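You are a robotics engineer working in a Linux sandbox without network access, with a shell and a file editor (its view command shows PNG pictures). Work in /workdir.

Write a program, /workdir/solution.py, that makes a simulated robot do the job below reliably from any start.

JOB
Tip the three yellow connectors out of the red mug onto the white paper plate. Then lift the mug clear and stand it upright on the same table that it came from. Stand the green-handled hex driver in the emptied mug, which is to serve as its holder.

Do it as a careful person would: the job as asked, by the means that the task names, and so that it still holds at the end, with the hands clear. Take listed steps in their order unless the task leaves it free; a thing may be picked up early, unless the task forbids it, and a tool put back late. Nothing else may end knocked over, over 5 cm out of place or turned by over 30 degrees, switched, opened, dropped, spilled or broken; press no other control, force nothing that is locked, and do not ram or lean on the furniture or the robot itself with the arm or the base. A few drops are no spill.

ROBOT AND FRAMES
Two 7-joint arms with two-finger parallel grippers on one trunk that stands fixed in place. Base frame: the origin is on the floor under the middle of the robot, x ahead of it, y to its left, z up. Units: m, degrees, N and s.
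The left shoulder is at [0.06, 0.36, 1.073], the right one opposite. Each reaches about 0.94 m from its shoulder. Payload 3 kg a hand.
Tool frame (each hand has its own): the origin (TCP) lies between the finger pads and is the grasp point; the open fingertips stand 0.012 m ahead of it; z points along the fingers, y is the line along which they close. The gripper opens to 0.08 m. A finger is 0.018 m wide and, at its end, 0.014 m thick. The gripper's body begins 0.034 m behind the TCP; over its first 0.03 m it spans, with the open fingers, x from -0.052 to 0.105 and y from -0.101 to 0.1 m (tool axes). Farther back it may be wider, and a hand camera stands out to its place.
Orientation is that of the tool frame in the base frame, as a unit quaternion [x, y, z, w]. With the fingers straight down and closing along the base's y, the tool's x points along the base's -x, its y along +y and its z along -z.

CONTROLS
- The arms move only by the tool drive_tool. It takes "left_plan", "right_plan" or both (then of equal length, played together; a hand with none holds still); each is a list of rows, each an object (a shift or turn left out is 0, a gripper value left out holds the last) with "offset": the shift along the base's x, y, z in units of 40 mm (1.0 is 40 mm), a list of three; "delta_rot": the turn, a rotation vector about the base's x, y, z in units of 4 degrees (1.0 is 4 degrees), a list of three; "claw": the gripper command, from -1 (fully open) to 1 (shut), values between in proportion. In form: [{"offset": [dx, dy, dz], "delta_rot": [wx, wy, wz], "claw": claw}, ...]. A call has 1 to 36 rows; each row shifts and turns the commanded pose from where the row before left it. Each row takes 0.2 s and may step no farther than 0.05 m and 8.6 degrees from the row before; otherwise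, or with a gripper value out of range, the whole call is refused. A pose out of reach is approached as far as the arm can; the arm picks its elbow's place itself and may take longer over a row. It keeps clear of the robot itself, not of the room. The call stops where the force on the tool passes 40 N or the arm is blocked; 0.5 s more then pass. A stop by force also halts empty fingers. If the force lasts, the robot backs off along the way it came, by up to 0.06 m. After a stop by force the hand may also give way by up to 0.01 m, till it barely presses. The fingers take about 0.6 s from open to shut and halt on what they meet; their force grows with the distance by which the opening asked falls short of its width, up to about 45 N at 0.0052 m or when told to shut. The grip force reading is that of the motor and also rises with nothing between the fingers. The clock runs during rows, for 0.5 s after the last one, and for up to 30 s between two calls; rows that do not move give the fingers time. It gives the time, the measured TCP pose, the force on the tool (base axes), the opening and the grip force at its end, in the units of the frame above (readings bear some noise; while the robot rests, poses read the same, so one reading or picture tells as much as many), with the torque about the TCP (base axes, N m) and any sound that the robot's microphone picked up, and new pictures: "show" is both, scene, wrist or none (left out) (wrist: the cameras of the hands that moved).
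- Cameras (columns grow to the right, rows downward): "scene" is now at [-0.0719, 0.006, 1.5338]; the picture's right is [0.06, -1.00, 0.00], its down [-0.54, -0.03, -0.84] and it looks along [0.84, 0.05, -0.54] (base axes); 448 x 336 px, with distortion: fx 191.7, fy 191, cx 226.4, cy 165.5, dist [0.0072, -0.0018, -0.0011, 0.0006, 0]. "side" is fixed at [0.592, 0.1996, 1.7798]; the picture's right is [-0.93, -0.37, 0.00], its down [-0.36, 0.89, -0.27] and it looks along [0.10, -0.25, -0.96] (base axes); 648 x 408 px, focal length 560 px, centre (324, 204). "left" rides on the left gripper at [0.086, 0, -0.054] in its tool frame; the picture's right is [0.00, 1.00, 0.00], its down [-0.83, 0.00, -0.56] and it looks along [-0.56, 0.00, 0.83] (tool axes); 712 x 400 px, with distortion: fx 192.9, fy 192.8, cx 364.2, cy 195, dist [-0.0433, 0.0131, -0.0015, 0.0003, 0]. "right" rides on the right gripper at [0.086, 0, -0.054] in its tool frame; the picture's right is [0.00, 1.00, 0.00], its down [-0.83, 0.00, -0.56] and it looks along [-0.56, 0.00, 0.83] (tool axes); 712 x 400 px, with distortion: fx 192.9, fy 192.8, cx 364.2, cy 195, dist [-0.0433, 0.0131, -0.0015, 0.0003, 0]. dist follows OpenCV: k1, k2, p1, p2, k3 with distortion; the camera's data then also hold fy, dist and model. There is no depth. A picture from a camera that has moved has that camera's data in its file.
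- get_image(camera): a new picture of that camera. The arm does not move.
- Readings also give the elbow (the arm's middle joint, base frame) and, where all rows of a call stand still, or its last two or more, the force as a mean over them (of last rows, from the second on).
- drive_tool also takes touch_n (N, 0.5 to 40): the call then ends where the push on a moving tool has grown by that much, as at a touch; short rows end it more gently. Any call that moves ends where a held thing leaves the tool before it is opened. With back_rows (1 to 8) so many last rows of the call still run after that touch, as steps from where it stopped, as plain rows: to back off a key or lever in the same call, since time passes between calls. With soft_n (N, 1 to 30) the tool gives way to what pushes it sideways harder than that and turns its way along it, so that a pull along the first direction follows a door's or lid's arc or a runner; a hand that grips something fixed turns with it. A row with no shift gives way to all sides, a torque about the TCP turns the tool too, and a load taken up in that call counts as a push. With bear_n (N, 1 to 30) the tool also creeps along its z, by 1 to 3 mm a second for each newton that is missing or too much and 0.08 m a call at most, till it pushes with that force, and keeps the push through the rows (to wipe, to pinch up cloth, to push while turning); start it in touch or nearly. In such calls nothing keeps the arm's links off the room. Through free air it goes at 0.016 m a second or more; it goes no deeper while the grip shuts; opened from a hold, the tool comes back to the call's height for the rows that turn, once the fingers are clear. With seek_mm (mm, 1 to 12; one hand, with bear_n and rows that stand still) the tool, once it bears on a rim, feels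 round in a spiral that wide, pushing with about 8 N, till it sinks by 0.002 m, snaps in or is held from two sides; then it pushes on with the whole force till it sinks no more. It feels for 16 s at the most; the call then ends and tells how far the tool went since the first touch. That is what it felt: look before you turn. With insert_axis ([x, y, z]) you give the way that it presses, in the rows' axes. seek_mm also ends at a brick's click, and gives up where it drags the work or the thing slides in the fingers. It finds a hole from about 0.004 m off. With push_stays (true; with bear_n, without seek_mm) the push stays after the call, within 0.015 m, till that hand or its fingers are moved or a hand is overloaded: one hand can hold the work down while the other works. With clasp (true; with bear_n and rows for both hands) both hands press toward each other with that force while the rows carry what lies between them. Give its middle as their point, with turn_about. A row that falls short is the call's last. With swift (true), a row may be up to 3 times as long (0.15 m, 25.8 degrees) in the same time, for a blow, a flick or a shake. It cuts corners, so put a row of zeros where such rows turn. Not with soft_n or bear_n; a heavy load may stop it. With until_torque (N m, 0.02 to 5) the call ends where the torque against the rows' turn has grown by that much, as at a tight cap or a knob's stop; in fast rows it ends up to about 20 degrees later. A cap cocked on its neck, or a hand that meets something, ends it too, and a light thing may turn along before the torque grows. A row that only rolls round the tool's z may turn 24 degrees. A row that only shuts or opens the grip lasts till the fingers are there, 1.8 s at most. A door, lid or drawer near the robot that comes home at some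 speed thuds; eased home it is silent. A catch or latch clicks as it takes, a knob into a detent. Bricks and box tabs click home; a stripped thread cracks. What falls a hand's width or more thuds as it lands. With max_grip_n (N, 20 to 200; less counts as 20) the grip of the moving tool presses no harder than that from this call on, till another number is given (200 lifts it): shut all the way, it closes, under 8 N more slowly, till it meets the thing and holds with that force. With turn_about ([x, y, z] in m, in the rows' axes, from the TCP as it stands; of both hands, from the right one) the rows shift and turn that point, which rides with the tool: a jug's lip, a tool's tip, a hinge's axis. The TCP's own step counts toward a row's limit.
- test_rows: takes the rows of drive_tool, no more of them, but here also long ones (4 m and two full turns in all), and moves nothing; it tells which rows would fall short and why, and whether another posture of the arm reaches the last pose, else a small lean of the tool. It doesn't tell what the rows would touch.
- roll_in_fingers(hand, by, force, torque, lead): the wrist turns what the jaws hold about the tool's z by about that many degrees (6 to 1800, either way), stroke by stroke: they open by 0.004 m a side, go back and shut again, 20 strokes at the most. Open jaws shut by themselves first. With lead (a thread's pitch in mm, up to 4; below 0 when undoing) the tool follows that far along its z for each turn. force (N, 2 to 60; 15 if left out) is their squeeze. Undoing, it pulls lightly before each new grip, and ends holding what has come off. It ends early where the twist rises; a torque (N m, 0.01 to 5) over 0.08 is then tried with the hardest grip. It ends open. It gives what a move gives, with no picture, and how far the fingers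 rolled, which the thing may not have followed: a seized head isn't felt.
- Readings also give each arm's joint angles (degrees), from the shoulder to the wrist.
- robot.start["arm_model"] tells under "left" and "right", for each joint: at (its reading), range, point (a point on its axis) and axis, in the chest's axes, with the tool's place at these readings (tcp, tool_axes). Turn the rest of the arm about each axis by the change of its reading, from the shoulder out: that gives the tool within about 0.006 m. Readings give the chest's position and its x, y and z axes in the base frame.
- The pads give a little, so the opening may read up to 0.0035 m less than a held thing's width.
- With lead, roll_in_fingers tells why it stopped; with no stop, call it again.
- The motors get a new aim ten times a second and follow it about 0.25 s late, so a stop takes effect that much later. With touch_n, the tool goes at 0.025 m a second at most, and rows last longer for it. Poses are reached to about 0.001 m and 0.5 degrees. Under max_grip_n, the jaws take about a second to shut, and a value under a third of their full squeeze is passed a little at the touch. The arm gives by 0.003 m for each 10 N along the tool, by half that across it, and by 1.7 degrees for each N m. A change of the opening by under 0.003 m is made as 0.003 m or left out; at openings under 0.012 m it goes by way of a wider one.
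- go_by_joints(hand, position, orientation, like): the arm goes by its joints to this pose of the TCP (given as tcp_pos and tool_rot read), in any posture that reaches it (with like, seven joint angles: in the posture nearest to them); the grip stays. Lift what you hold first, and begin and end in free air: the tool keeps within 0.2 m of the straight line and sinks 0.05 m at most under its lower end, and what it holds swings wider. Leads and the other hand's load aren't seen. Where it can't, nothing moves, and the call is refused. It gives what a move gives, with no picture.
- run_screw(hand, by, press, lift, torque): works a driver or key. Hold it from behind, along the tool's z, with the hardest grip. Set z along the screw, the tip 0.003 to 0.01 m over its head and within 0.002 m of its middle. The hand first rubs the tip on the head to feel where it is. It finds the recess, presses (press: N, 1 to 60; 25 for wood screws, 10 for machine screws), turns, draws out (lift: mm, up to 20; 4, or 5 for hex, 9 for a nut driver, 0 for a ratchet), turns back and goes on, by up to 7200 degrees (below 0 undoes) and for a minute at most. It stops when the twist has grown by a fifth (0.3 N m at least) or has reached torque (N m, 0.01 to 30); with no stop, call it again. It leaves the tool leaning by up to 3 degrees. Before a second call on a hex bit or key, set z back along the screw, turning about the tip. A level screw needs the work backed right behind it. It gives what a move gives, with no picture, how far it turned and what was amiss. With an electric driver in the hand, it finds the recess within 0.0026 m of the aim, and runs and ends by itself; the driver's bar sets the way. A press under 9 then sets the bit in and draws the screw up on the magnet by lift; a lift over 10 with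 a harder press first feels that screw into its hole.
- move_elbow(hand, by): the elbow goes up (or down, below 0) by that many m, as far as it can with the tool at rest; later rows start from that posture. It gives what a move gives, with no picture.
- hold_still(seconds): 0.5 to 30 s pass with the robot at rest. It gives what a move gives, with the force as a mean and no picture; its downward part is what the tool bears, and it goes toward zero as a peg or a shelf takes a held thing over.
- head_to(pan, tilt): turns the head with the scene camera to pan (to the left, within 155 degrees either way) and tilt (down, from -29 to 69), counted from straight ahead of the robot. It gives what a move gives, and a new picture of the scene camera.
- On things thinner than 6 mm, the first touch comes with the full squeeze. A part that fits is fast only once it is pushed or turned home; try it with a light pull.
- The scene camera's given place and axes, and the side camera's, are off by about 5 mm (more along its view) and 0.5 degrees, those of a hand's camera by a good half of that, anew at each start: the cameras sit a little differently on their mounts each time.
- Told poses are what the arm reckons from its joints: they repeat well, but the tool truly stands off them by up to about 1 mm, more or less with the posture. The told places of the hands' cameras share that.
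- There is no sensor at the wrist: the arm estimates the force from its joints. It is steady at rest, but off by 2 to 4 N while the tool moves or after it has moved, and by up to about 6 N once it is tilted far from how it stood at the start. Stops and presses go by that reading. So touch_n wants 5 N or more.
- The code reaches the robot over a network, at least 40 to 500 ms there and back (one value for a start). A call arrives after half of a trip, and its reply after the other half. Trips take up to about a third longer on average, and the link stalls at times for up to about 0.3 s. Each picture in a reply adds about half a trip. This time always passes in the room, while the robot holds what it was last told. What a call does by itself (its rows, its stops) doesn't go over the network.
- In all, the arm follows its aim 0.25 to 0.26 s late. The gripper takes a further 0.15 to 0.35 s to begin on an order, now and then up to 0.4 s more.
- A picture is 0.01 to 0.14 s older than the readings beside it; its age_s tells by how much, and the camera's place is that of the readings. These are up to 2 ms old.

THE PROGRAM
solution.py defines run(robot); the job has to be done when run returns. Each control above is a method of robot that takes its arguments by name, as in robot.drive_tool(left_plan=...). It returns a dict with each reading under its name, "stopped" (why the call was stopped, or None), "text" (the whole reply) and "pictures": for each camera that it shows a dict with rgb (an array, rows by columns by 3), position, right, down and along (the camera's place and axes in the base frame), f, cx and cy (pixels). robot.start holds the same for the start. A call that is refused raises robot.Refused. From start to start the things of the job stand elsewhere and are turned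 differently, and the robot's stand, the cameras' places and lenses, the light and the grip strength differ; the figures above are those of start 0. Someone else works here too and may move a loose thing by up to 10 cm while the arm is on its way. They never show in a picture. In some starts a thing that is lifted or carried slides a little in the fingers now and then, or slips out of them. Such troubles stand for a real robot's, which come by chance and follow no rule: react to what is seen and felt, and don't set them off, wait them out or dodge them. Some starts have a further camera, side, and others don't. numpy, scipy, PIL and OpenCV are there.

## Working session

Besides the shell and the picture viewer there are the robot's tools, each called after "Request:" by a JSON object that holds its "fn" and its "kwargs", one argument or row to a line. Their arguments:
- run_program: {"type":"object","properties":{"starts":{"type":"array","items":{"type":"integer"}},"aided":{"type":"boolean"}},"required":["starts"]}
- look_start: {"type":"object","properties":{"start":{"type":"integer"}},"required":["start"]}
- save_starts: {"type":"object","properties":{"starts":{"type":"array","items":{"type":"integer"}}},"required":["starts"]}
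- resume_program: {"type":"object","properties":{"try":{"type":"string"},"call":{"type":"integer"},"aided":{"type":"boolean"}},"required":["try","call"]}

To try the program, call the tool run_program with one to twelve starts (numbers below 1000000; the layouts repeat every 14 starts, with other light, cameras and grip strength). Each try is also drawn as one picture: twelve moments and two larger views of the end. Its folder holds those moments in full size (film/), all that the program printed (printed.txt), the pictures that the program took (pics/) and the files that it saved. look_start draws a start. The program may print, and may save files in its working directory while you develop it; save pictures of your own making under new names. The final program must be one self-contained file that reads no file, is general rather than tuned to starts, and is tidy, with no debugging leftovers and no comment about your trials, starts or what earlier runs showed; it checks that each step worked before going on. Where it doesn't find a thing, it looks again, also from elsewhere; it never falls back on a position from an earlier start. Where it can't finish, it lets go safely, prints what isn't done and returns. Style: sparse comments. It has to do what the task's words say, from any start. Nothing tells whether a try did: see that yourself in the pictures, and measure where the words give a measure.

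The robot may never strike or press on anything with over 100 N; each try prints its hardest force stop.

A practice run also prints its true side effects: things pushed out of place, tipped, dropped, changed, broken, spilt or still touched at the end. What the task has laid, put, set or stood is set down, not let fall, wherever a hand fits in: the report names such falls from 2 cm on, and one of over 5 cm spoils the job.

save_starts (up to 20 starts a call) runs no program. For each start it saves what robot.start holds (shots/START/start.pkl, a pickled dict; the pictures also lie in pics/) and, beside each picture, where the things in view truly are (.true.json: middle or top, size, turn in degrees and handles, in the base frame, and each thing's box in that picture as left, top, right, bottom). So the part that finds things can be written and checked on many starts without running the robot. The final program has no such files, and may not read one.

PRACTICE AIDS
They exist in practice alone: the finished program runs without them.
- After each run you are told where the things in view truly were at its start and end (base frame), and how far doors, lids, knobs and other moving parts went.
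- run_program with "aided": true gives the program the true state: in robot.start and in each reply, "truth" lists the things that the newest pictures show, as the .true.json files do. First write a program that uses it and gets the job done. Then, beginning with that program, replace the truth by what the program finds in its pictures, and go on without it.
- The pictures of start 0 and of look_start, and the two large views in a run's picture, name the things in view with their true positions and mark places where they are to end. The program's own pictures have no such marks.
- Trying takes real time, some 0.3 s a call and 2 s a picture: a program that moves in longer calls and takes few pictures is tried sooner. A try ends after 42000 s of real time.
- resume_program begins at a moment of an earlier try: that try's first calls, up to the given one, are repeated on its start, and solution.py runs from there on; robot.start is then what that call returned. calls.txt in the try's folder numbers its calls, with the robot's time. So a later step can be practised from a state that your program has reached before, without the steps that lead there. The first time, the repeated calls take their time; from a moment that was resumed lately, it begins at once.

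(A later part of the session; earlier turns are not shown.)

```bash
cd /workdir; f(){ echo "== $1"; grep -vE "$2" runs/025_start$1/log.txt | sed -n "$3" | cut -c1-165; }; f 149 "refit_mug|spot_mug|fit_held|find_plate|driver_lies_at True|clear_hands|stands_in False|yellow" '8,200p'; f 153 "refit_mug|spot_mug|fit_held|find_plate|driver_lies_at True|clear_hands|stands_in False|yellow" '8,200p'
```

```text
== 149
57s c41   STOP stopped in row 8 (right hand): the force on the tool changed by as much as was asked; the commanded 
60s c43 let_go z 0.8138 [] 
60s c43 put_mug done (1.3)
67s c47 spot_driver [764, 376, 746] yaw 41 tilt -0 
74s c50 empty_mug done (6.6)
76s c52 find_connectors [([18, -21], 1), ([-26, 5], 1), ([-1, 10], 1)] true [] 
76s c52 check_connectors done 
76s c54 spot_driver [764, 376, 746] yaw 41 tilt -0 
86s c60 spot_driver [765, 374, 746] yaw 42 tilt -0 
86s c61 plan_driver p [-12, 0, 4] z [ 0.  0. -1.] x [-1.  0.  0.] yaw -90 room 0.060 spare 47 (1.9)
106s c73   STOP stopped in row 8 (left hand): the force on the tool changed by as much as was asked; the commanded p
107s c74 off_the_edge [0, 0, 0] 
109s c75 take_driver w 0.016 [765, 375, 775] yaw 41 tilt -0 
110s c76   STOP stopped in row 4 (left hand): the held thing left the tool; the commanded pose is now the measured o
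110s c76 insert_driver SETBACK it slipped out of the fingers
110s c76 stand_driver SETBACK it slipped out of the fingers
118s c81 spot_driver [773, 364, 746] yaw 62 tilt -0 
125s c86 spot_driver [772, 364, 746] yaw 62 tilt -0 
125s c87 plan_driver p [-12, 0, 4] z [ 0.  0. -1.] x [-1.  0.  0.] yaw -90 room 0.060 spare 45 (2.4)
146s c99   STOP stopped in row 7 (left hand): the force on the tool changed by as much as was asked; the commanded p
147s c100 off_the_edge [0, 0, 0] 
149s c101 take_driver w 0.016 [772, 364, 775] yaw 62 tilt 0 
150s c102   STOP stopped in row 5 (left hand): the held thing left the tool; the commanded pose is now the measured o
150s c102 insert_driver SETBACK it slipped out of the fingers
150s c102 stand_driver SETBACK it slipped out of the fingers
158s c107 spot_driver [710, 364, 746] yaw 66 tilt -0 
166s c112 spot_driver [710, 363, 746] yaw 66 tilt -0 
166s c113 plan_driver p [-12, 0, 4] z [ 0.  0. -1.] x [-1.  0.  0.] yaw -90 room 0.060 spare 52 (1.3)
186s c125   STOP stopped in row 7 (left hand): the force on the tool changed by as much as was asked; the commanded p
187s c126 off_the_edge [0, 0, 0] 
188s c127 take_driver w 0.016 [710, 364, 776] yaw 66 tilt 0 
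190s c128   STOP stopped in row 5 (left hand): the held thing left the tool; the commanded pose is now the measured o
190s c128 insert_driver SETBACK it slipped out of the fingers
190s c128 stand_driver SETBACK it slipped out of the fingers
197s c133 spot_driver [720, 365, 746] yaw 73 tilt -0 
205s c138 spot_driver [719, 364, 746] yaw 73 tilt -0 
205s c139 plan_driver p [-12, 0, 4] z [ 0.  0. -1.] x [-1.  0.  0.] yaw -90 room 0.060 spare 45 (2.0)
226s c151   STOP stopped in row 8 (left hand): the force on the tool changed by as much as was asked; the commanded p
227s c152 off_the_edge [0, 0, 0] 
229s c153   STOP stopped in row 4 (left hand): the held thing left the tool; the commanded pose is now the measured o
229s c153 take_driver SETBACK it slipped out of the fingers
229s c153 stand_driver SETBACK it slipped out of the fingers
238s c159 spot_driver [721, 366, 746] yaw 73 tilt -0 
246s c164 spot_driver [720, 364, 746] yaw 72 tilt -0 
246s c165 plan_driver p [-12, 0, 4] z [ 0.  0. -1.] x [-1.  0.  0.] yaw -90 room 0.060 spare 46 (1.9)
266s c177   STOP stopped in row 8 (left hand): the force on the tool changed by as much as was asked; the commanded p
267s c178 off_the_edge [0, 0, 0] 
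269s c179 take_driver w 0.016 [721, 366, 775] yaw 73 tilt -0 
273s c181 measure_held_driver tip in tool [-129, 0, 5] [661, 48, 1002] yaw 89 tilt 78 
274s c183 measure_held_driver tip in tool [-128, 0, 8] [667, 46, 965] yaw 90 tilt 79 
277s c185 measure_held_driver tip in tool [-127, 0, 7] [667, 48, 902] yaw 90 tilt 73 
282s c187   STOP stopped in row 7 (left hand): the force on the tool changed by as much as was asked; the commanded p
285s c189 let_go z 0.8644 [] 
285s c189 insert_driver done 
293s c194 driver_stands_in True 
293s c194 stand_driver done (3.6)
293s c194 END
== 153
60s c41   STOP stopped in row 7 (right hand): the force on the tool changed by as much as was asked; the commanded 
63s c43 let_go z 0.8146 [] 
63s c43 put_mug done (1.5)
70s c47 spot_driver [717, 197, 745] yaw 40 tilt -0 
77s c50 empty_mug done (7.0)
79s c52 find_connectors [([3, 4], 1), ([-27, 33], 1), ([-3, -22], 1)] true [] 
79s c52 check_connectors done 
79s c54 spot_driver [717, 198, 745] yaw 40 tilt -0 
89s c60 spot_driver [718, 198, 745] yaw 40 tilt -0 
89s c61 plan_driver p [-11, 0, 5] z [-0.17  0.   -0.98] x [-0.98  0.    0.17] yaw -90 room 0.041 spare 48 (1.3)
109s c73   STOP stopped in row 7 (left hand): the force on the tool changed by as much as was asked; the commanded p
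111s c74 off_the_edge [0, 0, 0] 
112s c75 take_driver w 0.0164 [719, 199, 775] yaw 40 tilt -0 
113s c76   STOP stopped in row 4 (left hand): the held thing left the tool; the commanded pose is now the measured o
113s c76 insert_driver SETBACK it slipped out of the fingers
113s c76 stand_driver SETBACK it slipped out of the fingers
120s c81 spot_driver [709, 209, 745] yaw 27 tilt -0 
128s c86 spot_driver [710, 208, 745] yaw 27 tilt -0 
128s c87 plan_driver p [-12, 0, 4] z [ 0.  0. -1.] x [-1.  0.  0.] yaw -90 room 0.059 spare 52 (1.9)
148s c99   STOP stopped in row 8 (left hand): the force on the tool changed by as much as was asked; the commanded p
149s c100 off_the_edge [0, 0, 0] 
151s c101 take_driver w 0.0164 [709, 210, 775] yaw 27 tilt -0 
152s c102   STOP stopped in row 4 (left hand): the held thing left the tool; the commanded pose is now the measured o
152s c102 insert_driver SETBACK it slipped out of the fingers
152s c102 stand_driver SETBACK it slipped out of the fingers
159s c107 spot_driver [712, 205, 745] yaw 31 tilt -0 
166s c112 spot_driver [711, 205, 745] yaw 32 tilt -0 
166s c113 plan_driver p [-12, 0, 4] z [ 0.  0. -1.] x [-1.  0.  0.] yaw -90 room 0.060 spare 52 (1.9)
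187s c125   STOP stopped in row 7 (left hand): the force on the tool changed by as much as was asked; the commanded p
188s c126 off_the_edge [0, 0, 0] 
190s c127 take_driver w 0.0164 [712, 206, 776] yaw 32 tilt -0 
194s c129 measure_held_driver tip in tool [-129, 0, 5] [661, -3, 1001] yaw 88 tilt 78 
195s c131 measure_held_driver tip in tool [-130, 0, 5] [666, -3, 964] yaw 91 tilt 78 
199s c133 measure_held_driver tip in tool [-129, 0, 5] [666, -2, 901] yaw 89 tilt 73 
203s c135   STOP stopped in row 6 (left hand): the force on the tool changed by as much as was asked; the commanded p
206s c137 let_go z 0.8672 [] 
206s c137 insert_driver done 
214s c142 driver_stands_in True 
214s c142 stand_driver done (3.6)
214s c142 END
```

```bash
cd /workdir && f(){ echo "== $1"; grep -vE "$2" runs/025_start$1/log.txt | sed -n "$3" | cut -c1-165; }; f 151 "zzz" '10,32p'; f 152 "zzz" '1,22p'; f 155 "zzz" '1,16p';  f 154 "zzz" '10,30p'; f 150 "refit_mug|spot_mug|fit_held|find_plate|clear_hands|stands_in False|yellow" '8,60p'
```

```text
== 151
22s c17 fit_held_mug ov 0.75 tcp in mug [-58, -1, 73] [664, 19, 766] yaw -0 tilt 3 
22s c17 take_mug table 0.7372 w 0.0139 force 20.9 (1.2)
22s c17 find_plate [731, -302, 737] score 0.67 
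26s c19 fit_held_mug ov 0.73 tcp in mug [-59, -1, 74] [695, -89, 768] yaw -33 tilt 1 
26s c19 find_plate [731, -306, 737] score 0.72 
30s c21 fit_held_mug ov 0.72 tcp in mug [-60, -1, 74] [714, -170, 792] yaw -67 tilt 47 
34s c23 fit_held_mug ov 0.73 tcp in mug [-58, -2, 71] [732, -172, 812] yaw 107 tilt 93 
36s c25 fit_held_mug ov 0.59 tcp in mug [-60, -2, 75] [726, -179, 812] yaw 110 tilt 93 (1.6)
42s c27 fit_held_mug ov 0.68 tcp in mug [-59, -1, 72] [736, -188, 840] yaw 87 tilt 114 
45s c29 fit_held_mug ov 0.05 tcp in mug [-54, -13, 105] [741, -172, 870] yaw 105 tilt 121 (1.3)
45s c29 yellow_in_mug False 
45s c29 pour done (4.6)
48s c31 fit_held_mug ov 0.04 tcp in mug [-52, -12, 117] [742, -162, 880] yaw 105 tilt 115 (1.4)
53s c33 fit_held_mug ov 0.04 tcp in mug [-57, -13, 95] [723, -167, 797] yaw -98 tilt 59 (1.5)
58s c35 fit_held_mug ov 0.32 tcp in mug [-63, -16, 136] [674, -90, 740] yaw -68 tilt 41 (1.6)
61s c37 fit_held_mug ov 0.41 tcp in mug [-70, -8, 145] [699, -131, 703] yaw -48 tilt 6 (1.3)
61s c37 spot_driver None 
61s c37 free_spot [0, 0, -1] 
66s c39 fit_held_mug ov 0.81 tcp in mug [-72, -2, 74] [655, 19, 759] yaw -0 tilt 10 
69s c41   STOP stopped in row 4 (right hand): the force on the tool changed by as much as was asked; the commanded 
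72s c43 let_go z 0.8205 [] 
72s c43 put_mug done (6.5)
80s c45 clear_hands done 
== 152
0s c2 search_mug ov 0.86 [660, -32, 738] yaw 2 tilt 0 
0s c2 spot_mug [660, -32, 738] yaw 2 tilt 0 
0s c2 find_plate [700, -298, 738] score 0.66 
0s c2 spot_driver [811, 100, 747] yaw 42 tilt -0 
5s c4 plan_pour ('right', 'p [-58, 0, 71] z [ 0.84  0.   -0.54] x [0.54 0.   0.84]', (array([0., 0., 0.]), -90, 0.5)) 
13s c7 refit_mug ov 0.85 [661, -31, 738] yaw 1 tilt 0 
16s c10 refit_mug ov 0.83 [660, -31, 739] yaw 1 tilt 0 
18s c12 refit_mug ov 0.77 [660, -31, 737] yaw 1 tilt 0 
20s c14 refit_mug ov 0.73 [659, -31, 741] yaw 1 tilt 0 
24s c16 take_mug SETBACK the fingers missed the mug
24s c16 empty_mug SETBACK the fingers missed the mug
34s c20 clear_hands done 
34s c22 refit_mug ov 0.87 [579, -16, 741] yaw 0 tilt 0 
34s c22 spot_mug [579, -16, 741] yaw 0 tilt 0 
34s c22 find_plate [698, -294, 741] score 0.62 
34s c22 spot_driver [809, 102, 749] yaw 42 tilt -0 
34s c23 plan_pour ('right', 'p [-58, 0, 71] z [ 0.84  0.   -0.54] x [0.54 0.   0.84]', (array([0., 0., 0.]), -90, 0.5)) 
43s c26 refit_mug ov 0.83 [583, -14, 736] yaw 0 tilt 0 
46s c29 refit_mug ov 0.81 [582, -14, 737] yaw -0 tilt 0 
48s c31 refit_mug ov 0.80 [580, -14, 740] yaw -0 tilt 0 
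50s c33 refit_mug ov 0.75 [580, -14, 741] yaw -0 tilt 0 
54s c36 fit_held_mug ov 0.77 tcp in mug [-59, -1, 72] [584, -17, 765] yaw -1 tilt 2 
== 155
0s c2 search_mug ov 0.85 [660, -31, 741] yaw 1 tilt 0 
0s c2 spot_mug [660, -31, 741] yaw 1 tilt 0 
0s c2 find_plate [734, -365, 741] score 0.69 
0s c2 spot_driver [783, 75, 750] yaw 144 tilt -0 
0s c2 plan_pour None 
0s c2 free_spot [-10, 0, 0] 
0s c2 empty_mug SETBACK no arm can tip the mug over the plate
7s c4 clear_hands done 
7s c6 refit_mug ov 0.86 [660, -31, 741] yaw 1 tilt 0 
7s c6 spot_mug [660, -31, 741] yaw 1 tilt 0 
7s c6 find_plate [734, -365, 741] score 0.66 
7s c6 spot_driver [784, 78, 750] yaw 142 tilt -0 
7s c7 plan_pour ('right', 'p [-58, 0, 71] z [ 0.74  0.   -0.67] x [0.67 0.   0.74]', (array([0., 0., 0.]), -90, 0.5)) 
15s c10 refit_mug ov 0.81 [659, -30, 741] yaw 0 tilt 0 
18s c13 refit_mug ov 0.79 [659, -30, 741] yaw 0 tilt 0 
20s c15 refit_mug ov 0.77 [659, -30, 742] yaw 0 tilt 0 
== 154
25s c17 fit_held_mug ov 0.77 tcp in mug [-59, 0, 70] [712, 68, 767] yaw -1 tilt 2 
25s c17 take_mug table 0.7383 w 0.0139 force 22.0 (1.1)
25s c17 find_plate [713, -142, 738] score 0.68 
28s c19 fit_held_mug ov 0.80 tcp in mug [-59, 1, 70] [711, 13, 769] yaw -32 tilt 0 
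28s c19 find_plate [713, -144, 738] score 0.77 
33s c21 fit_held_mug ov 0.81 tcp in mug [-63, 0, 78] [688, 9, 790] yaw -70 tilt 61 
33s c21 pour SETBACK the mug has slid in the fingers
33s c21 empty_mug SETBACK the mug has slid in the fingers
35s c23 fit_held_mug ov 0.83 tcp in mug [-62, 2, 81] [686, 17, 807] yaw -69 tilt 64 
39s c25 fit_held_mug ov 0.94 tcp in mug [-60, 0, 72] [671, 32, 771] yaw -45 tilt 36 
39s c25 spot_driver None 
39s c25 free_spot [0, 0, -1] 
43s c27 fit_held_mug ov 0.89 tcp in mug [-61, 1, 73] [673, 71, 753] yaw -1 tilt 26 
47s c29   STOP stopped in row 5 (right hand): the force on the tool changed by as much as was asked; the commanded 
50s c31 let_go z 0.8181 [] 
50s c31 put_mug done 
58s c33 clear_hands done 
58s c35 refit_mug ov 0.85 [711, 70, 738] yaw 1 tilt 0 
58s c35 spot_mug [711, 70, 738] yaw 1 tilt 0 
58s c35 find_plate [709, -142, 738] score 0.66 
58s c35 spot_driver [793, 238, 747] yaw -56 tilt -0 
== 150
65s c41   STOP stopped in row 8 (right hand): the force on the tool changed by as much as was asked; the commanded 
68s c43 let_go z 0.8115 [] 
68s c43 put_mug done (1.4)
76s c47 spot_driver [810, 194, 745] yaw 13 tilt -0 
83s c50 empty_mug done (7.2)
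86s c52 find_connectors [([-21, 2], 1), ([4, 11], 1)] true [] 
89s c54 find_connectors [([-21, 2], 1), ([5, 11], 1)] true [] 
94s c56 find_connectors [([5, 8], 1), ([-15, -9], 1), ([-25, 5], 1)] true [] 
94s c56 check_connectors done 
94s c58 spot_driver [811, 195, 745] yaw 12 tilt -0 
106s c64 spot_driver [810, 196, 745] yaw 13 tilt -0 
106s c65 plan_driver p [-12, 0, 4] z [ 0.  0. -1.] x [-1.  0.  0.] yaw -90 room 0.045 spare 35 (1.9)
121s c72 driver_lies_at False 
121s c72 take_driver SETBACK the driver is not where it was
121s c72 stand_driver SETBACK the driver is not where it was
131s c79 search_mug ov 0.78 [711, 65, 737] yaw -1 tilt 0 
131s c79 search_fallen_mug ov 0.60 [678, 24, 776] yaw -35 tilt 90 (1.8)
131s c79 spot_driver [772, 128, 745] yaw 14 tilt -0 
142s c84 spot_driver [771, 131, 745] yaw 14 tilt -0 
142s c85 plan_driver p [-11, 0, 5] z [-0.17  0.   -0.98] x [-0.98  0.    0.17] yaw -90 room 0.004 spare 30 (1.0)
156s c92 driver_lies_at True 
159s c94 driver_lies_at True 
161s c95   STOP stopped in row 1 (left hand): the force on the tool changed by as much as was asked; the commanded p
161s c95 take_driver SETBACK the hand met something above the driver
161s c95 stand_driver SETBACK the hand met something above the driver
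171s c102 spot_driver [771, 128, 745] yaw 14 tilt -0 
180s c107 spot_driver [771, 131, 745] yaw 14 tilt -0 
180s c108 plan_driver p [-24, 1, 6] z [-0.29 -0.11 -0.95] x [-0.89 -0.33  0.31] yaw -90 room 0.005 spare 30 (1.1)
194s c115 driver_lies_at True 
196s c117 driver_lies_at False 
196s c117 take_driver SETBACK the driver is not where it was
196s c117 stand_driver SETBACK the driver is not where it was
207s c124 spot_driver [771, 128, 745] yaw 14 tilt -0 
216s c129 spot_driver [771, 131, 745] yaw 14 tilt -0 
216s c130 plan_driver p [-12, 0, 4] z [ 0.  0. -1.] x [-0.98  0.17  0.  ] yaw -90 room 0.004 spare 40 (1.1)
229s c137 driver_lies_at True 
231s c139 driver_lies_at True 
233s c141 driver_lies_at True 
236s c142   STOP stopped in row 7 (left hand): the force on the tool changed by as much as was asked; the commanded p
237s c143 off_the_edge [0, 0, 0] 
239s c144 take_driver w 0.0162 [773, 131, 775] yaw 4 tilt 0 
244s c146 measure_held_driver tip in tool [-131, 0, 12] [712, 40, 1001] yaw 89 tilt 80 
245s c148 measure_held_driver tip in tool [-130, 0, 5] [709, 40, 964] yaw 91 tilt 75 
249s c150 measure_held_driver tip in tool [-130, 0, 5] [709, 41, 901] yaw 90 tilt 73 
254s c152   STOP stopped in row 9 (left hand): the force on the tool changed by as much as was asked; the commanded p
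258s c154 let_go z 0.8637 [] 
258s c154 insert_driver done 
266s c159 driver_stands_in True 
266s c159 stand_driver done (2.8)
266s c159 END
```

```bash
cd /workdir && wc -l src/*.py solution.py && ls runs | tail -20
```

```text
   103 src/a_geometry.py
    98 src/b_view.py
   302 src/c_find.py
   139 src/d_arm.py
    78 src/e_poses.py
   515 src/f_job.py
  1316 solution.py
  2551 total
023_start103
023_start121
023_start126
023_start137
024_start103
024_start121
024_start126
024_start137
025_start137
025_start145
025_start146
025_start147
025_start148
025_start149
025_start150
025_start151
025_start152
025_start153
025_start154
025_start155
```

```bash
cd /workdir && cat src/a_geometry.py src/b_view.py
```

```text
"""Tip the connectors from the mug onto the plate, stand the mug down, stand the hex driver in it."""
import itertools

import cv2
import numpy as np
from scipy.optimize import least_squares, minimize
from scipy.spatial import cKDTree
from scipy.spatial.transform import Rotation

X, Y, Z = np.eye(3)
DOWN = np.diag([-1.0, 1.0, -1.0])

# Mug frame: origin under the middle of its foot, z toward the mouth, handle toward -x.
MUG_R, MUG_H, MUG_FLOOR, MOUTH_R = 0.039, 0.095, 0.007, 0.0365
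HANDLE = np.array([(-0.040, 0.072), (-0.046, 0.077), (-0.054, 0.079), (-0.065, 0.075), (-0.0715, 0.065),
                   (-0.073, 0.055), (-0.070, 0.042), (-0.061, 0.026), (-0.051, 0.019), (-0.039, 0.015)])
HANDLE_TOP = (-0.058, 0, 0.071)
PLATE_R, PLATE_H, WELL_R = 0.11, 0.018, 0.065
CONNECTORS, CONNECTOR_AREA = 3, 270  # mm^2 from above
TALLEST, CARRY_HEIGHT, STANDOFF, HOVER, BRINK = 0.15, 0.03, 0.075, 0.11, 94

# Driver frame: origin in the middle of its green grip, x toward the tip.
GRIP_R, GRIP_LENGTH, BUTT, TIP = 0.0085, 0.085, -0.0525, 0.1195

# Tool frame.
CAMERA = np.array([0.086, 0.0, -0.054])
OPEN, AJAR, FINGERTIP = 0.08, 0.04, 0.0125
STRAIGHT_ELBOW = 30.0
BODY = [((-0.027, 0.027), (-0.105, 0.105), (-0.11, -0.034)),
        ((0.075, 0.115), (-0.02, 0.02), (-0.08, -0.045)),
        ((-0.05, 0.05), (-0.05, 0.05), (-0.25, -0.11))]


def turn(axis, degrees):
    return Rotation.from_rotvec(np.radians(degrees) * np.asarray(axis, float)).as_matrix()


def unit(vector):
    return vector / np.linalg.norm(vector)


def heading(degrees):
    return turn(Z, degrees)[:, 0]


def azimuth(vector):
    return np.degrees(np.arctan2(vector[1], vector[0]))


def wrap(degrees, middle=0.0):
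    return (degrees - middle + 180) % 360 - 180 + middle


def turn_between(first, second):
    return Rotation.from_matrix(second.R @ first.R.T).as_rotvec(degrees=True)


def flat_distance(a, b):
    return np.linalg.norm((np.asarray(a) - b)[..., :2], axis=-1)


def circle(radius, height=0.0, count=48):
    angles = np.linspace(0, 2 * np.pi, count, endpoint=False)
    return np.stack([radius * np.cos(angles), radius * np.sin(angles), np.full(count, height)], 1)


def box(spans, spacing=1.0):
    ticks = [np.linspace(low, high, int(abs(high - low) / spacing) + 2) for low, high in spans]
    return np.array(list(itertools.product(*ticks)))


class Pose:
    def __init__(self, position, rotation=np.eye(3)):
        self.p, self.R = np.array(position, float), rotation

    def __matmul__(self, other):
        return Pose(self.place(other.p), self.R @ other.R)

    def __add__(self, shift):
        return Pose(self.p + shift, self.R)

    def place(self, points):
        return np.asarray(points) @ self.R.T + self.p

    def inverse(self):
        return Pose(-self.R.T @ self.p, self.R.T)

    def backed(self, distance):
        return self + -distance * self.R[:, 2]

    def tilt(self):
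        return np.degrees(np.arccos(np.clip(self.R[2, 2], -1, 1)))

    def lowest(self, points):
        return self.place(points)[:, 2].min()


FINGERS = box([(-0.009, 0.009), (-AJAR / 2 - 0.014, AJAR / 2 + 0.014), (-0.03, FINGERTIP)], 0.02)
HOUSING = np.vstack([box(spans, 0.025) for spans in BODY])
HAND = np.vstack([FINGERS, HOUSING])
MUG_MIDDLE = Pose(MUG_H / 2 * Z)
CONNECTOR_POINTS = box([(-0.008, 0.008), (-0.008, 0.008), (0, 0.008)])
DRIVER_POINTS = np.linspace(BUTT, TIP, 18)[:, None] * X


class View:
    """A white-balanced picture (white is 1) with its camera, and the hand that carries it, if any."""

    def __init__(self, picture, tool=None, opening=0.08, mount_error=np.zeros(3)):
        rgb = cv2.GaussianBlur(picture["rgb"].astype(np.float32), (0, 0), 0.6)
        pale = rgb[(np.ptp(rgb, axis=2) < 0.3 * rgb.max(2)) & (rgb.max(2) < 250)]
        level = pale.mean(1)
        self.rgb = rgb / np.median(pale[level > 0.6 * np.percentile(level, 97)], axis=0)
        self.grey = self.rgb.mean(2)
        self.axes = np.array([picture["right"], picture["down"], picture["along"]], float)
        self.focal = np.array([picture["f"], picture.get("fy", picture["f"])])
        self.centre = np.array([picture["cx"], picture["cy"]])
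        self.lens = np.array(picture.get("dist", np.zeros(5)), float)
        self.eye = np.array(picture["position"], float)
        self.tool = tool
        self.open = np.ones(self.grey.shape, np.float32)
        if tool is not None:
            self.eye += tool.R @ mount_error
            self.hide_hand(opening)

    def hide_hand(self, opening):
        parts = [box(BODY[0], 0.02) * [0.8, 1, 1]]
        for side in (-1, 1):
            inner = side * opening / 2
            parts.append(box([(-0.01, 0.01), (inner, inner + side * 0.015), (-0.007, 0.013)]))
            parts.append(box([(-0.011, 0.011), (inner + side * 0.008, inner + side * 0.026), (-0.036, -0.005)]))
        for part in parts:
            self.open[self.outline(self.tool.place(part))] = 0

    def outline(self, points):
        pixels = self.project(points)
        pixels = pixels[np.abs(pixels).max(1) < 2000].round().astype(np.int32)
        mask = np.zeros(self.grey.shape, np.uint8)
        if len(pixels):
            cv2.fillConvexPoly(mask, cv2.convexHull(pixels), 1)
        return mask > 0

    def project(self, points):
        local = (np.asarray(points) - self.eye) @ self.axes.T
        depth = np.maximum(local[..., 2], 1e-4)
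        x, y = local[..., 0] / depth, local[..., 1] / depth
        k1, k2, p1, p2, k3 = self.lens
        r2 = np.minimum(x * x + y * y, 5.0)
        gain = 1 + r2 * (k1 + r2 * (k2 + r2 * k3))
        xy = np.clip(x * y, -2.5, 2.5)
        bent = np.stack([x * gain + 2 * p1 * xy + p2 * (r2 + 2 * np.minimum(x * x, 5.0)),
                         y * gain + 2 * p2 * xy + p1 * (r2 + 2 * np.minimum(y * y, 5.0))], -1)
        return np.clip(bent * self.focal + self.centre, -3000, 3000)

    def ray(self, pixel):
        raw = ((np.asarray(pixel, float) - self.centre) / self.focal).reshape(1, 1, 2)
        return unit(np.append(cv2.undistortPoints(raw, np.eye(3), self.lens), 1) @ self.axes)

    def on_level(self, pixel, height):
        ray = self.ray(pixel)
        return self.eye + ray * (height - self.eye[2]) / min(ray[2], -1e-3)

    def sample(self, image, points):
        pixels = self.project(points).astype(np.float32)
        rows = pixels.reshape(-1, pixels.shape[-2], 2)
        values = cv2.remap(image.astype(np.float32), rows, None, cv2.INTER_LINEAR)
        return values.reshape(pixels.shape[:-1] + image.shape[2:])

    def red(self):
        r, g, b = np.moveaxis(self.rgb, 2, 0)
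        return (r > 1.7 * np.maximum(g, b)) & (r - np.maximum(g, b) > 0.12)

    def redness(self):
        """Share of each pixel that is red, scaled by the strongest red near it."""
        r, g, b = np.moveaxis(self.rgb, 2, 0)
        chroma = np.maximum(r - g - np.abs(g - b) - 0.02, 0)
        strongest = np.maximum(cv2.dilate(chroma, np.ones((5, 5))), 0.12)
        return np.clip(2.2 * chroma / strongest - 0.55, 0, 1)

    def green(self):
        r, g, b = np.moveaxis(self.rgb, 2, 0)
        return (g - np.maximum(r, b) > 0.025 + 0.13 * g) & (self.open > 0)

    def yellow(self, purity=0.38):
        r, g, b = np.moveaxis(self.rgb, 2, 0)
        return (g - b > 0.02 + purity * g) & (g > 0.58 * r) & (g < 1.02 * r) & (self.open > 0)

    def bare(self):
        """Where the picture shows a pale, even surface, as the table's is."""
        smooth = cv2.GaussianBlur(self.grey, (0, 0), 0.8)
        slope = np.hypot(cv2.Sobel(smooth, -1, 1, 0), cv2.Sobel(smooth, -1, 0, 1)) / 8
        busy = (slope > 0.04 * smooth) | (smooth < 0.35) | (np.ptp(self.rgb, axis=2) > 0.3 * smooth)
        busy = cv2.morphologyEx(busy.astype(np.uint8), cv2.MORPH_CLOSE, np.ones((13, 13)))
        return (busy == 0) & (self.open > 0)


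def blobs(mask, least):
    """Area and middle pixel of each patch of a mask, the largest first."""
    _, _, stats, middles = cv2.connectedComponentsWithStats(mask.astype(np.uint8))
    found = [(area, middle) for area, middle in zip(stats[1:, 4], middles[1:]) if area >= least]
    return sorted(found, key=lambda blob: -blob[0])
```

```bash
cd /workdir && cat src/c_find.py
```

```text
def mount_error(view):
    """How far a hand's camera sits off its told place, from the outline of the open finger pads."""
    outline = np.array([(0.0106, 0.0479, 0.0086), (0.0106, 0.04, 0.0086), (-0.0078, 0.04, 0.0086),
                        (-0.0078, 0.04, -0.005), (-0.0078, 0.0479, -0.005), (0.0106, 0.0479, -0.005)])
    pads = np.array([outline, outline * [1, -1, 1]])

    def cost(millimetres, gap):
        corners = view.project(view.tool.place(pads - millimetres / 1000))
        edges = np.roll(corners, -1, 1) - corners
        out = edges[..., ::-1] * [1, -1] / np.linalg.norm(edges, axis=2, keepdims=True)
        out *= np.sign(((corners - corners.mean(1, keepdims=True)) * out).sum(2, keepdims=True))
        points = corners[:, :, None] + np.linspace(0.15, 0.85, 8)[:, None] * edges[:, :, None]
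        outer, inner = (cv2.remap(view.grey, (points + step * out[:, :, None]).reshape(12, 8, 2).astype(np.float32),
                                  None, cv2.INTER_LINEAR) for step in (gap, -gap))
        return -((outer - inner) / (outer + inner + 0.1)).mean(1) @ np.tile([1, 0.3, 0.3, 1, 1, 1], 2)

    rough = min(box([(-8, 8)] * 3, 2.1), key=lambda shift: cost(shift, 2.5))
    fit = minimize(cost, rough, args=(1.5,), method="Nelder-Mead",
                   options={"initial_simplex": rough + np.eye(4, 3), "xatol": 0.05, "fatol": 1e-3})
    return fit.x / 1000 if fit.fun < -1.5 else np.zeros(3)


def handle_rings():
    along = np.gradient(HANDLE, axis=0)
    across = along[:, ::-1] * [1, -1] / np.linalg.norm(along, axis=1, keepdims=True)
    section = circle(1, count=10)
    flat = HANDLE[:, None] + 0.0042 * section[None, :, :1] * across[:, None]
    return np.stack([flat[..., 0], np.tile(0.0072 * section[:, 1], (len(HANDLE), 1)), flat[..., 1]], -1)


MUG_BODY = np.vstack([circle(MUG_R - 0.006), circle(MUG_R - 0.001, 0.006), circle(MUG_R, MUG_H)])
MUG_MOUTH = circle(MOUTH_R, MUG_H)
MUG_HANDLE = handle_rings()
MUG_POINTS = np.vstack([MUG_BODY, MUG_HANDLE.reshape(-1, 3)])


def draw_mug(view, mug, corner, shape):
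    """The red parts of a mug at this pose, as they would show in a window of the picture."""
    canvas = np.zeros((shape[0] * 3, shape[1] * 3), np.uint8)

    def pixels(points):
        return ((view.project(mug.place(points)) - corner + 0.5) * 3 - 0.5).round().astype(np.int32)

    rings = pixels(MUG_HANDLE)
    for part in [pixels(MUG_BODY)] + [np.vstack(pair) for pair in zip(rings, rings[1:])]:
        cv2.fillConvexPoly(canvas, cv2.convexHull(part), 255)
    if mug.inverse().place(view.eye)[2] > MUG_H:
        cv2.fillConvexPoly(canvas, cv2.convexHull(pixels(MUG_MOUTH)), 0)
    return cv2.resize(canvas, shape[::-1], interpolation=cv2.INTER_AREA).astype(np.float32) / 255


def fit_mug(views, pose_of, count, stiffness=0.0):
    """Fit pose_of(count numbers, in mm or degrees) to the red in the views; also gives the overlap, 0 to 1."""
    windows = []
    for view in views:
        pixels = view.project(pose_of(np.zeros(count)).place(MUG_POINTS))
        low = np.maximum(pixels.min(0) - 25, 0).astype(int)
        high = np.minimum(pixels.max(0) + 25, view.grey.shape[::-1]).astype(int)
        if (high - low).min() > 30:
            crop = np.s_[low[1]:high[1], low[0]:high[0]]
            windows.append((view, low, view.redness()[crop] * view.open[crop], view.open[crop]))
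    numbers = np.zeros(count)
    if not windows:
        return pose_of(numbers), 0.0

    def pairs(values):
        return [(draw_mug(view, pose_of(values), low, red.shape) * free, red) for view, low, red, free in windows]

    def misfit(values, blur):
        parts = [cv2.GaussianBlur(drawn - red, (0, 0), blur)[::2, ::2].ravel() for drawn, red in pairs(values)]
        return np.concatenate(parts + [stiffness * values])

    for blur in (5.0, 2.5, 1.2):
        def slopes(values, blur):
            return np.stack([misfit(values + step, blur) - misfit(values - step, blur)
                             for step in 0.5 * np.eye(count)], 1)

        numbers = least_squares(misfit, numbers, slopes, args=(blur,), x_scale=5.0, ftol=2e-3, max_nfev=10).x
    both = pairs(numbers)
    union = sum(np.maximum(*pair).sum() for pair in both)
    return pose_of(numbers), sum(np.minimum(*pair).sum() for pair in both) / max(union, 1)


def fit_standing_mug(views, guess, free_height=False):
    def pose_of(v):
        return Pose(guess.p + np.array([v[0], v[1], v[3] if free_height else 0]) / 1000, turn(Z, 1.5 * v[2]) @ guess.R)

    return fit_mug(views, pose_of, 4 if free_height else 3)


def fit_fallen_mug(views, guess):
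    def pose_of(v):
        middle = (guess @ MUG_MIDDLE).p + np.array([v[0], v[1], 0]) / 1000
        return Pose(middle, turn(Z, 1.5 * v[2]) @ guess.R @ turn(Z, 1.5 * v[3])) @ MUG_MIDDLE.inverse()

    return fit_mug(views, pose_of, 4)


def refit_mug(views, mug, free_height=False):
    return fit_fallen_mug(views, mug) if mug.tilt() > 1 else fit_standing_mug(views, mug, free_height)


def fit_held_mug(view, guess):
    """A mug between the pads shifts and turns mainly in their plane."""
    def pose_of(v):
        slide = Pose(np.array([v[0], 0.3 * v[1], v[2]]) / 1000,
                     Rotation.from_rotvec([0.3 * v[3], v[4] + swing, 0.3 * v[5]], degrees=True).as_matrix())
        return view.tool @ slide @ guess

    fits = []
    for swing in (0, -20, 20, -40, 40):
        fits.append(fit_mug([view], pose_of, 6, stiffness=0.05))
        if fits[-1][1] > 0.65:
            break
    mug, overlap = max(fits, key=lambda fit: fit[1])
    return view.tool.inverse() @ mug, overlap


def locate_red(views):
    """The place where the lines of sight to mug-sized red patches meet."""
    sights = [(view, view.ray(pixel), area) for view in views for area, pixel in blobs(view.red(), 25)[:3]]
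    best, most = None, 0.0
    for (a, ray_a, _), (b, ray_b, _) in itertools.combinations(sights, 2):
        if a is b or abs(ray_a @ ray_b) > 0.98:
            continue
        reach = np.linalg.lstsq(np.stack([ray_a, -ray_b], 1), b.eye - a.eye, rcond=None)[0]
        point = (a.eye + reach[0] * ray_a + b.eye + reach[1] * ray_b) / 2
        areas = [area * ((point - view.eye) @ view.axes[2] / view.focal[0]) ** 2 for view, ray, area in sights
                 if np.linalg.norm(np.cross(point - view.eye, ray)) < 0.025]
        if reach.min() > 0.1 and len(areas) > 1 and sum(np.minimum(areas, 0.005)) > max(most, 0.002):
            best, most = point, sum(np.minimum(areas, 0.005))
    return best


def search_mug(views, foot, free_height=False):
    """Fit a standing mug near foot with its handle tried all round."""
    mug, _ = max((fit_standing_mug(views, Pose(foot, turn(Z, yaw)), free_height) for yaw in range(0, 360, 60)),
                 key=lambda fit: fit[1])
    return fit_standing_mug(views, mug, free_height)


def search_fallen_mug(views, foot):
    """Fit a mug that lies on its side near foot, whichever way."""
    guesses = [Pose(foot + MUG_R * Z, turn(Z, yaw) @ turn(Y, 90) @ turn(Z, roll)) @ MUG_MIDDLE.inverse()
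               for yaw in range(0, 360, 45) for roll in (-110, 110)]
    mug, _ = max((fit_fallen_mug(views, guess) for guess in guesses), key=lambda fit: fit[1])
    return fit_fallen_mug(views, mug)


def level_grid(middle, half, step):
    ticks = np.arange(-half, half + step / 2, step)
    return middle + ticks[None, :, None] * X + ticks[:, None, None] * Y


def find_plate(views, table, near, within):
    """The middle of the plate, from its round rim and well, and how clearly they show (0 to 1)."""
    step, total, seen = 0.002, 0.0, 0.0
    for radius, height, weight in ((PLATE_R, PLATE_H, 1.0), (0.077, 0.013, 0.4), (WELL_R, 0.004, 0.4)):
        grid = level_grid(np.append(near[:2], table + height), within + PLATE_R + 0.01, step)
        spokes = level_grid(np.zeros(3), radius + 3 * step - radius % step, step)
        ring = np.exp(-((np.linalg.norm(spokes, axis=2) - radius) / 0.002) ** 2)
        ring *= weight / ring.sum()
        twice = 2 * np.arctan2(spokes[..., 1], spokes[..., 0])
        for view in views:
            grey = cv2.GaussianBlur(view.sample(view.grey, grid), (0, 0), 0.8)
            usable = cv2.erode((view.sample(view.open, grid) > 0.99).astype(np.float32), np.ones((5, 5)))
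            gx, gy = cv2.Sobel(grey, -1, 1, 0) / 8, cv2.Sobel(grey, -1, 0, 1) / 8
            scale = usable / (gx * gx + gy * gy + 0.012 ** 2)
            total = total + cv2.filter2D((gx * gx - gy * gy) * scale, -1, ring * np.cos(twice))
            total = total + cv2.filter2D(2 * gx * gy * scale, -1, ring * np.sin(twice))
            seen = seen + cv2.filter2D(usable, -1, ring)
    score = total / np.maximum(seen, 0.8 * len(views) ** 0.7) * (flat_distance(grid, near) <= within)
    best = np.unravel_index(score.argmax(), score.shape)
    return np.append(grid[best][:2], table), score[best]


def green_bar(view, plane, half):
    """The driver's grip in the xy plane of a pose: its two ends, its width and how much of it shows green."""
    step = 0.001
    grid = level_grid(np.zeros(3), half, step)
    green = (view.sample(view.green(), plane.place(grid)) > 0.5).astype(np.uint8)
    count, labels = cv2.connectedComponents(cv2.dilate(green, np.ones((29, 29))))
    if count < 2:
        return None
    points = grid[(labels == np.bincount(labels[green > 0]).argmax()) & (green > 0)]
    if len(points) < 250:
        return None
    middle, size, angle = cv2.minAreaRect((points[:, :2] * 1000).astype(np.float32))
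    along = plane.R @ heading(angle if size[0] > size[1] else angle + 90)
    middle = plane.place(np.append(middle, 0) / 1000)
    sight = view.eye - middle
    overhang = GRIP_R * (sight @ along) / abs(sight @ plane.R[:, 2])
    return middle + 0.6 * overhang * along, along, max(size) / 1000 - abs(overhang), min(size) / 1000


def find_driver(view, table):
    """The lying driver's pose: origin in the middle of its green grip, x toward its tip."""
    for _, pixel in blobs(view.green(), 12)[:4]:
        bar = green_bar(view, Pose(view.on_level(pixel, table + GRIP_R)), 0.11)
        if bar is None:
            continue
        middle, along, length, width = bar
        if abs(length - GRIP_LENGTH) > 0.018 or width > 0.045:
            continue
        ends = [Pose(middle, turn(Z, azimuth(way))) for way in (along, -along)]
        return max(ends, key=lambda driver: tip_evidence(view, driver))
    return None


def tip_evidence(view, driver):
    """Grows where a dark cap lies behind the grip and a thin brass shaft ahead of it."""
    half = GRIP_LENGTH / 2
    cap = view.sample(view.grey, driver.place(box([(-half - 0.009, -half - 0.004), (-0.004, 0.004), (0, 0.002)], 0.002)))
    lanes = np.arange(-0.012, 0.0121, 0.001)[:, None, None] * Y + np.linspace(half + 0.015, half + 0.07, 20)[:, None] * X
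    colours = view.sample(view.rgb, driver.place(lanes))
    brass = (colours[..., 0] - colours[..., 2]).mean(1)
    return 4 * (brass[7:-7].max() - np.median(brass)) - np.median(cap)


def driver_lies_at(view, driver):
    spine = driver.place(box([(-0.035, 0.035), (-0.008, 0.008), (0, 0)], 0.002))
    shown = view.sample(view.open, spine) > 0.99
    return view.sample(view.green(), spine)[shown].sum() >= 0.25 * shown.sum()


def measure_held_driver(view, tool, guess):
    """The driver's pose in the tool frame, as another camera sees it in the plane of the pads."""
    plane = tool @ Pose(guess.p, turn(X, 90))
    bar = green_bar(view, plane, 0.08)
    if bar is None or abs(bar[2] - GRIP_LENGTH) > 0.014 or bar[3] > 0.032:
        return None
    along = tool.R.T @ bar[1]
    along *= np.sign(along @ guess.R[:, 0])
    return pinched(Pose(tool.inverse().place(bar[0]), np.stack([along, guess.R[:, 1], guess.R[:, 2]], 1)))


def pinched(driver):
    """A driver's pose in the tool frame once the shut pads have drawn it into their plane."""
    along, across = unit(driver.R[:, 0] * [1, 0, 1]), Y * np.sign(driver.R[1, 1])
    return Pose(driver.p * [1, 0, 1], np.stack([along, across, np.cross(along, across)], 1))


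def driver_stands_in(views, mug):
    """Whether all views show green at one place well above the mug's mouth."""
    space = np.vstack([level_grid(mug.p + (MUG_H + height) * Z, 0.08, 0.002) for height in (0.025, 0.032, 0.039)])
    return np.all([view.sample(view.green(), space) > 0.5 for view in views], axis=0).sum() > 20


def yellow_in_mug(view, mug):
    """In the shade of the mug, yellow shows as a dull brown."""
    mouth = view.outline(mug.place(circle(MOUTH_R - 0.003, MUG_H)))
    return bool(blobs(view.yellow(purity=0.16) & mouth, 0.004 * mouth.sum() + 4))


def find_connectors(view, plate):
    """The places of the yellow patches on and round the plate, and how many connectors each is worth."""
    grid = level_grid(plate + 0.01 * Z, 0.24, 0.001)
    patches = (view.sample(view.yellow(), grid) > 0.5).astype(np.uint8)
    patches = cv2.morphologyEx(patches, cv2.MORPH_CLOSE, np.ones((3, 3)))
    patches = cv2.morphologyEx(patches, cv2.MORPH_OPEN, np.ones((5, 5)))
    return [(grid[round(row), round(column)], max(round(area / CONNECTOR_AREA), 1))
            for area, (column, row) in blobs(patches, 0.25 * CONNECTOR_AREA) if area < 5 * CONNECTOR_AREA]


class Clutter:
    """What may stand on the table round a thing: all that the views do not show in front of bare table."""

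    def __init__(self, views, table, thing, known=np.zeros((0, 3))):
        grid = level_grid(np.append(thing.mean(0)[:2], table), 0.32, 0.008)
        masks = [np.dstack([view.bare(), view.open]) for view in views]

        def clear(height):
            votes, voters = np.sum([view.sample(mask, grid + height * Z) > 0.5 for view, mask in zip(views, masks)],
                                   axis=0).transpose(2, 0, 1)
            return 3 * votes > voters

        bare = clear(0.0) | (cKDTree(np.vstack([thing, known])[:, :2]).query(grid[..., :2])[0] < 0.035)
        wide = cv2.morphologyEx(clear(0.0).astype(np.uint8), cv2.MORPH_OPEN, np.ones((5, 5)))
        wide[len(wide) // 2, len(wide) // 2] = 1
        top = cv2.fillConvexPoly(np.zeros_like(wide), cv2.convexHull(cv2.findNonZero(wide)), 1)
        top[[0, -1]] = 0
        self.beyond = cKDTree(grid[top == 0][:, :2])
        self.covered = cKDTree(np.vstack([grid[~bare | (top == 0)], known])[:, :2])
        standing = cv2.morphologyEx((~bare).astype(np.uint8) & top, cv2.MORPH_OPEN, np.ones((3, 3))) > 0
        points = [known]
        for height in np.arange(0.008, TALLEST, 0.008):
            standing &= ~clear(height)
            if height > 0.03:
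                points.append(grid[standing] + height * Z)
        self.things = cKDTree(np.vstack(points))

    def room(self, points):
        return self.things.query(points, distance_upper_bound=0.06)[0].min(initial=0.06)

    def inside(self, point):
        return self.beyond.query(point[:2])[0]

    def margin(self, points):
        """How much bare table there is round these points, seen from above."""
        return self.covered.query(np.reshape(points, (-1, 3))[:, :2])[0].min()
```

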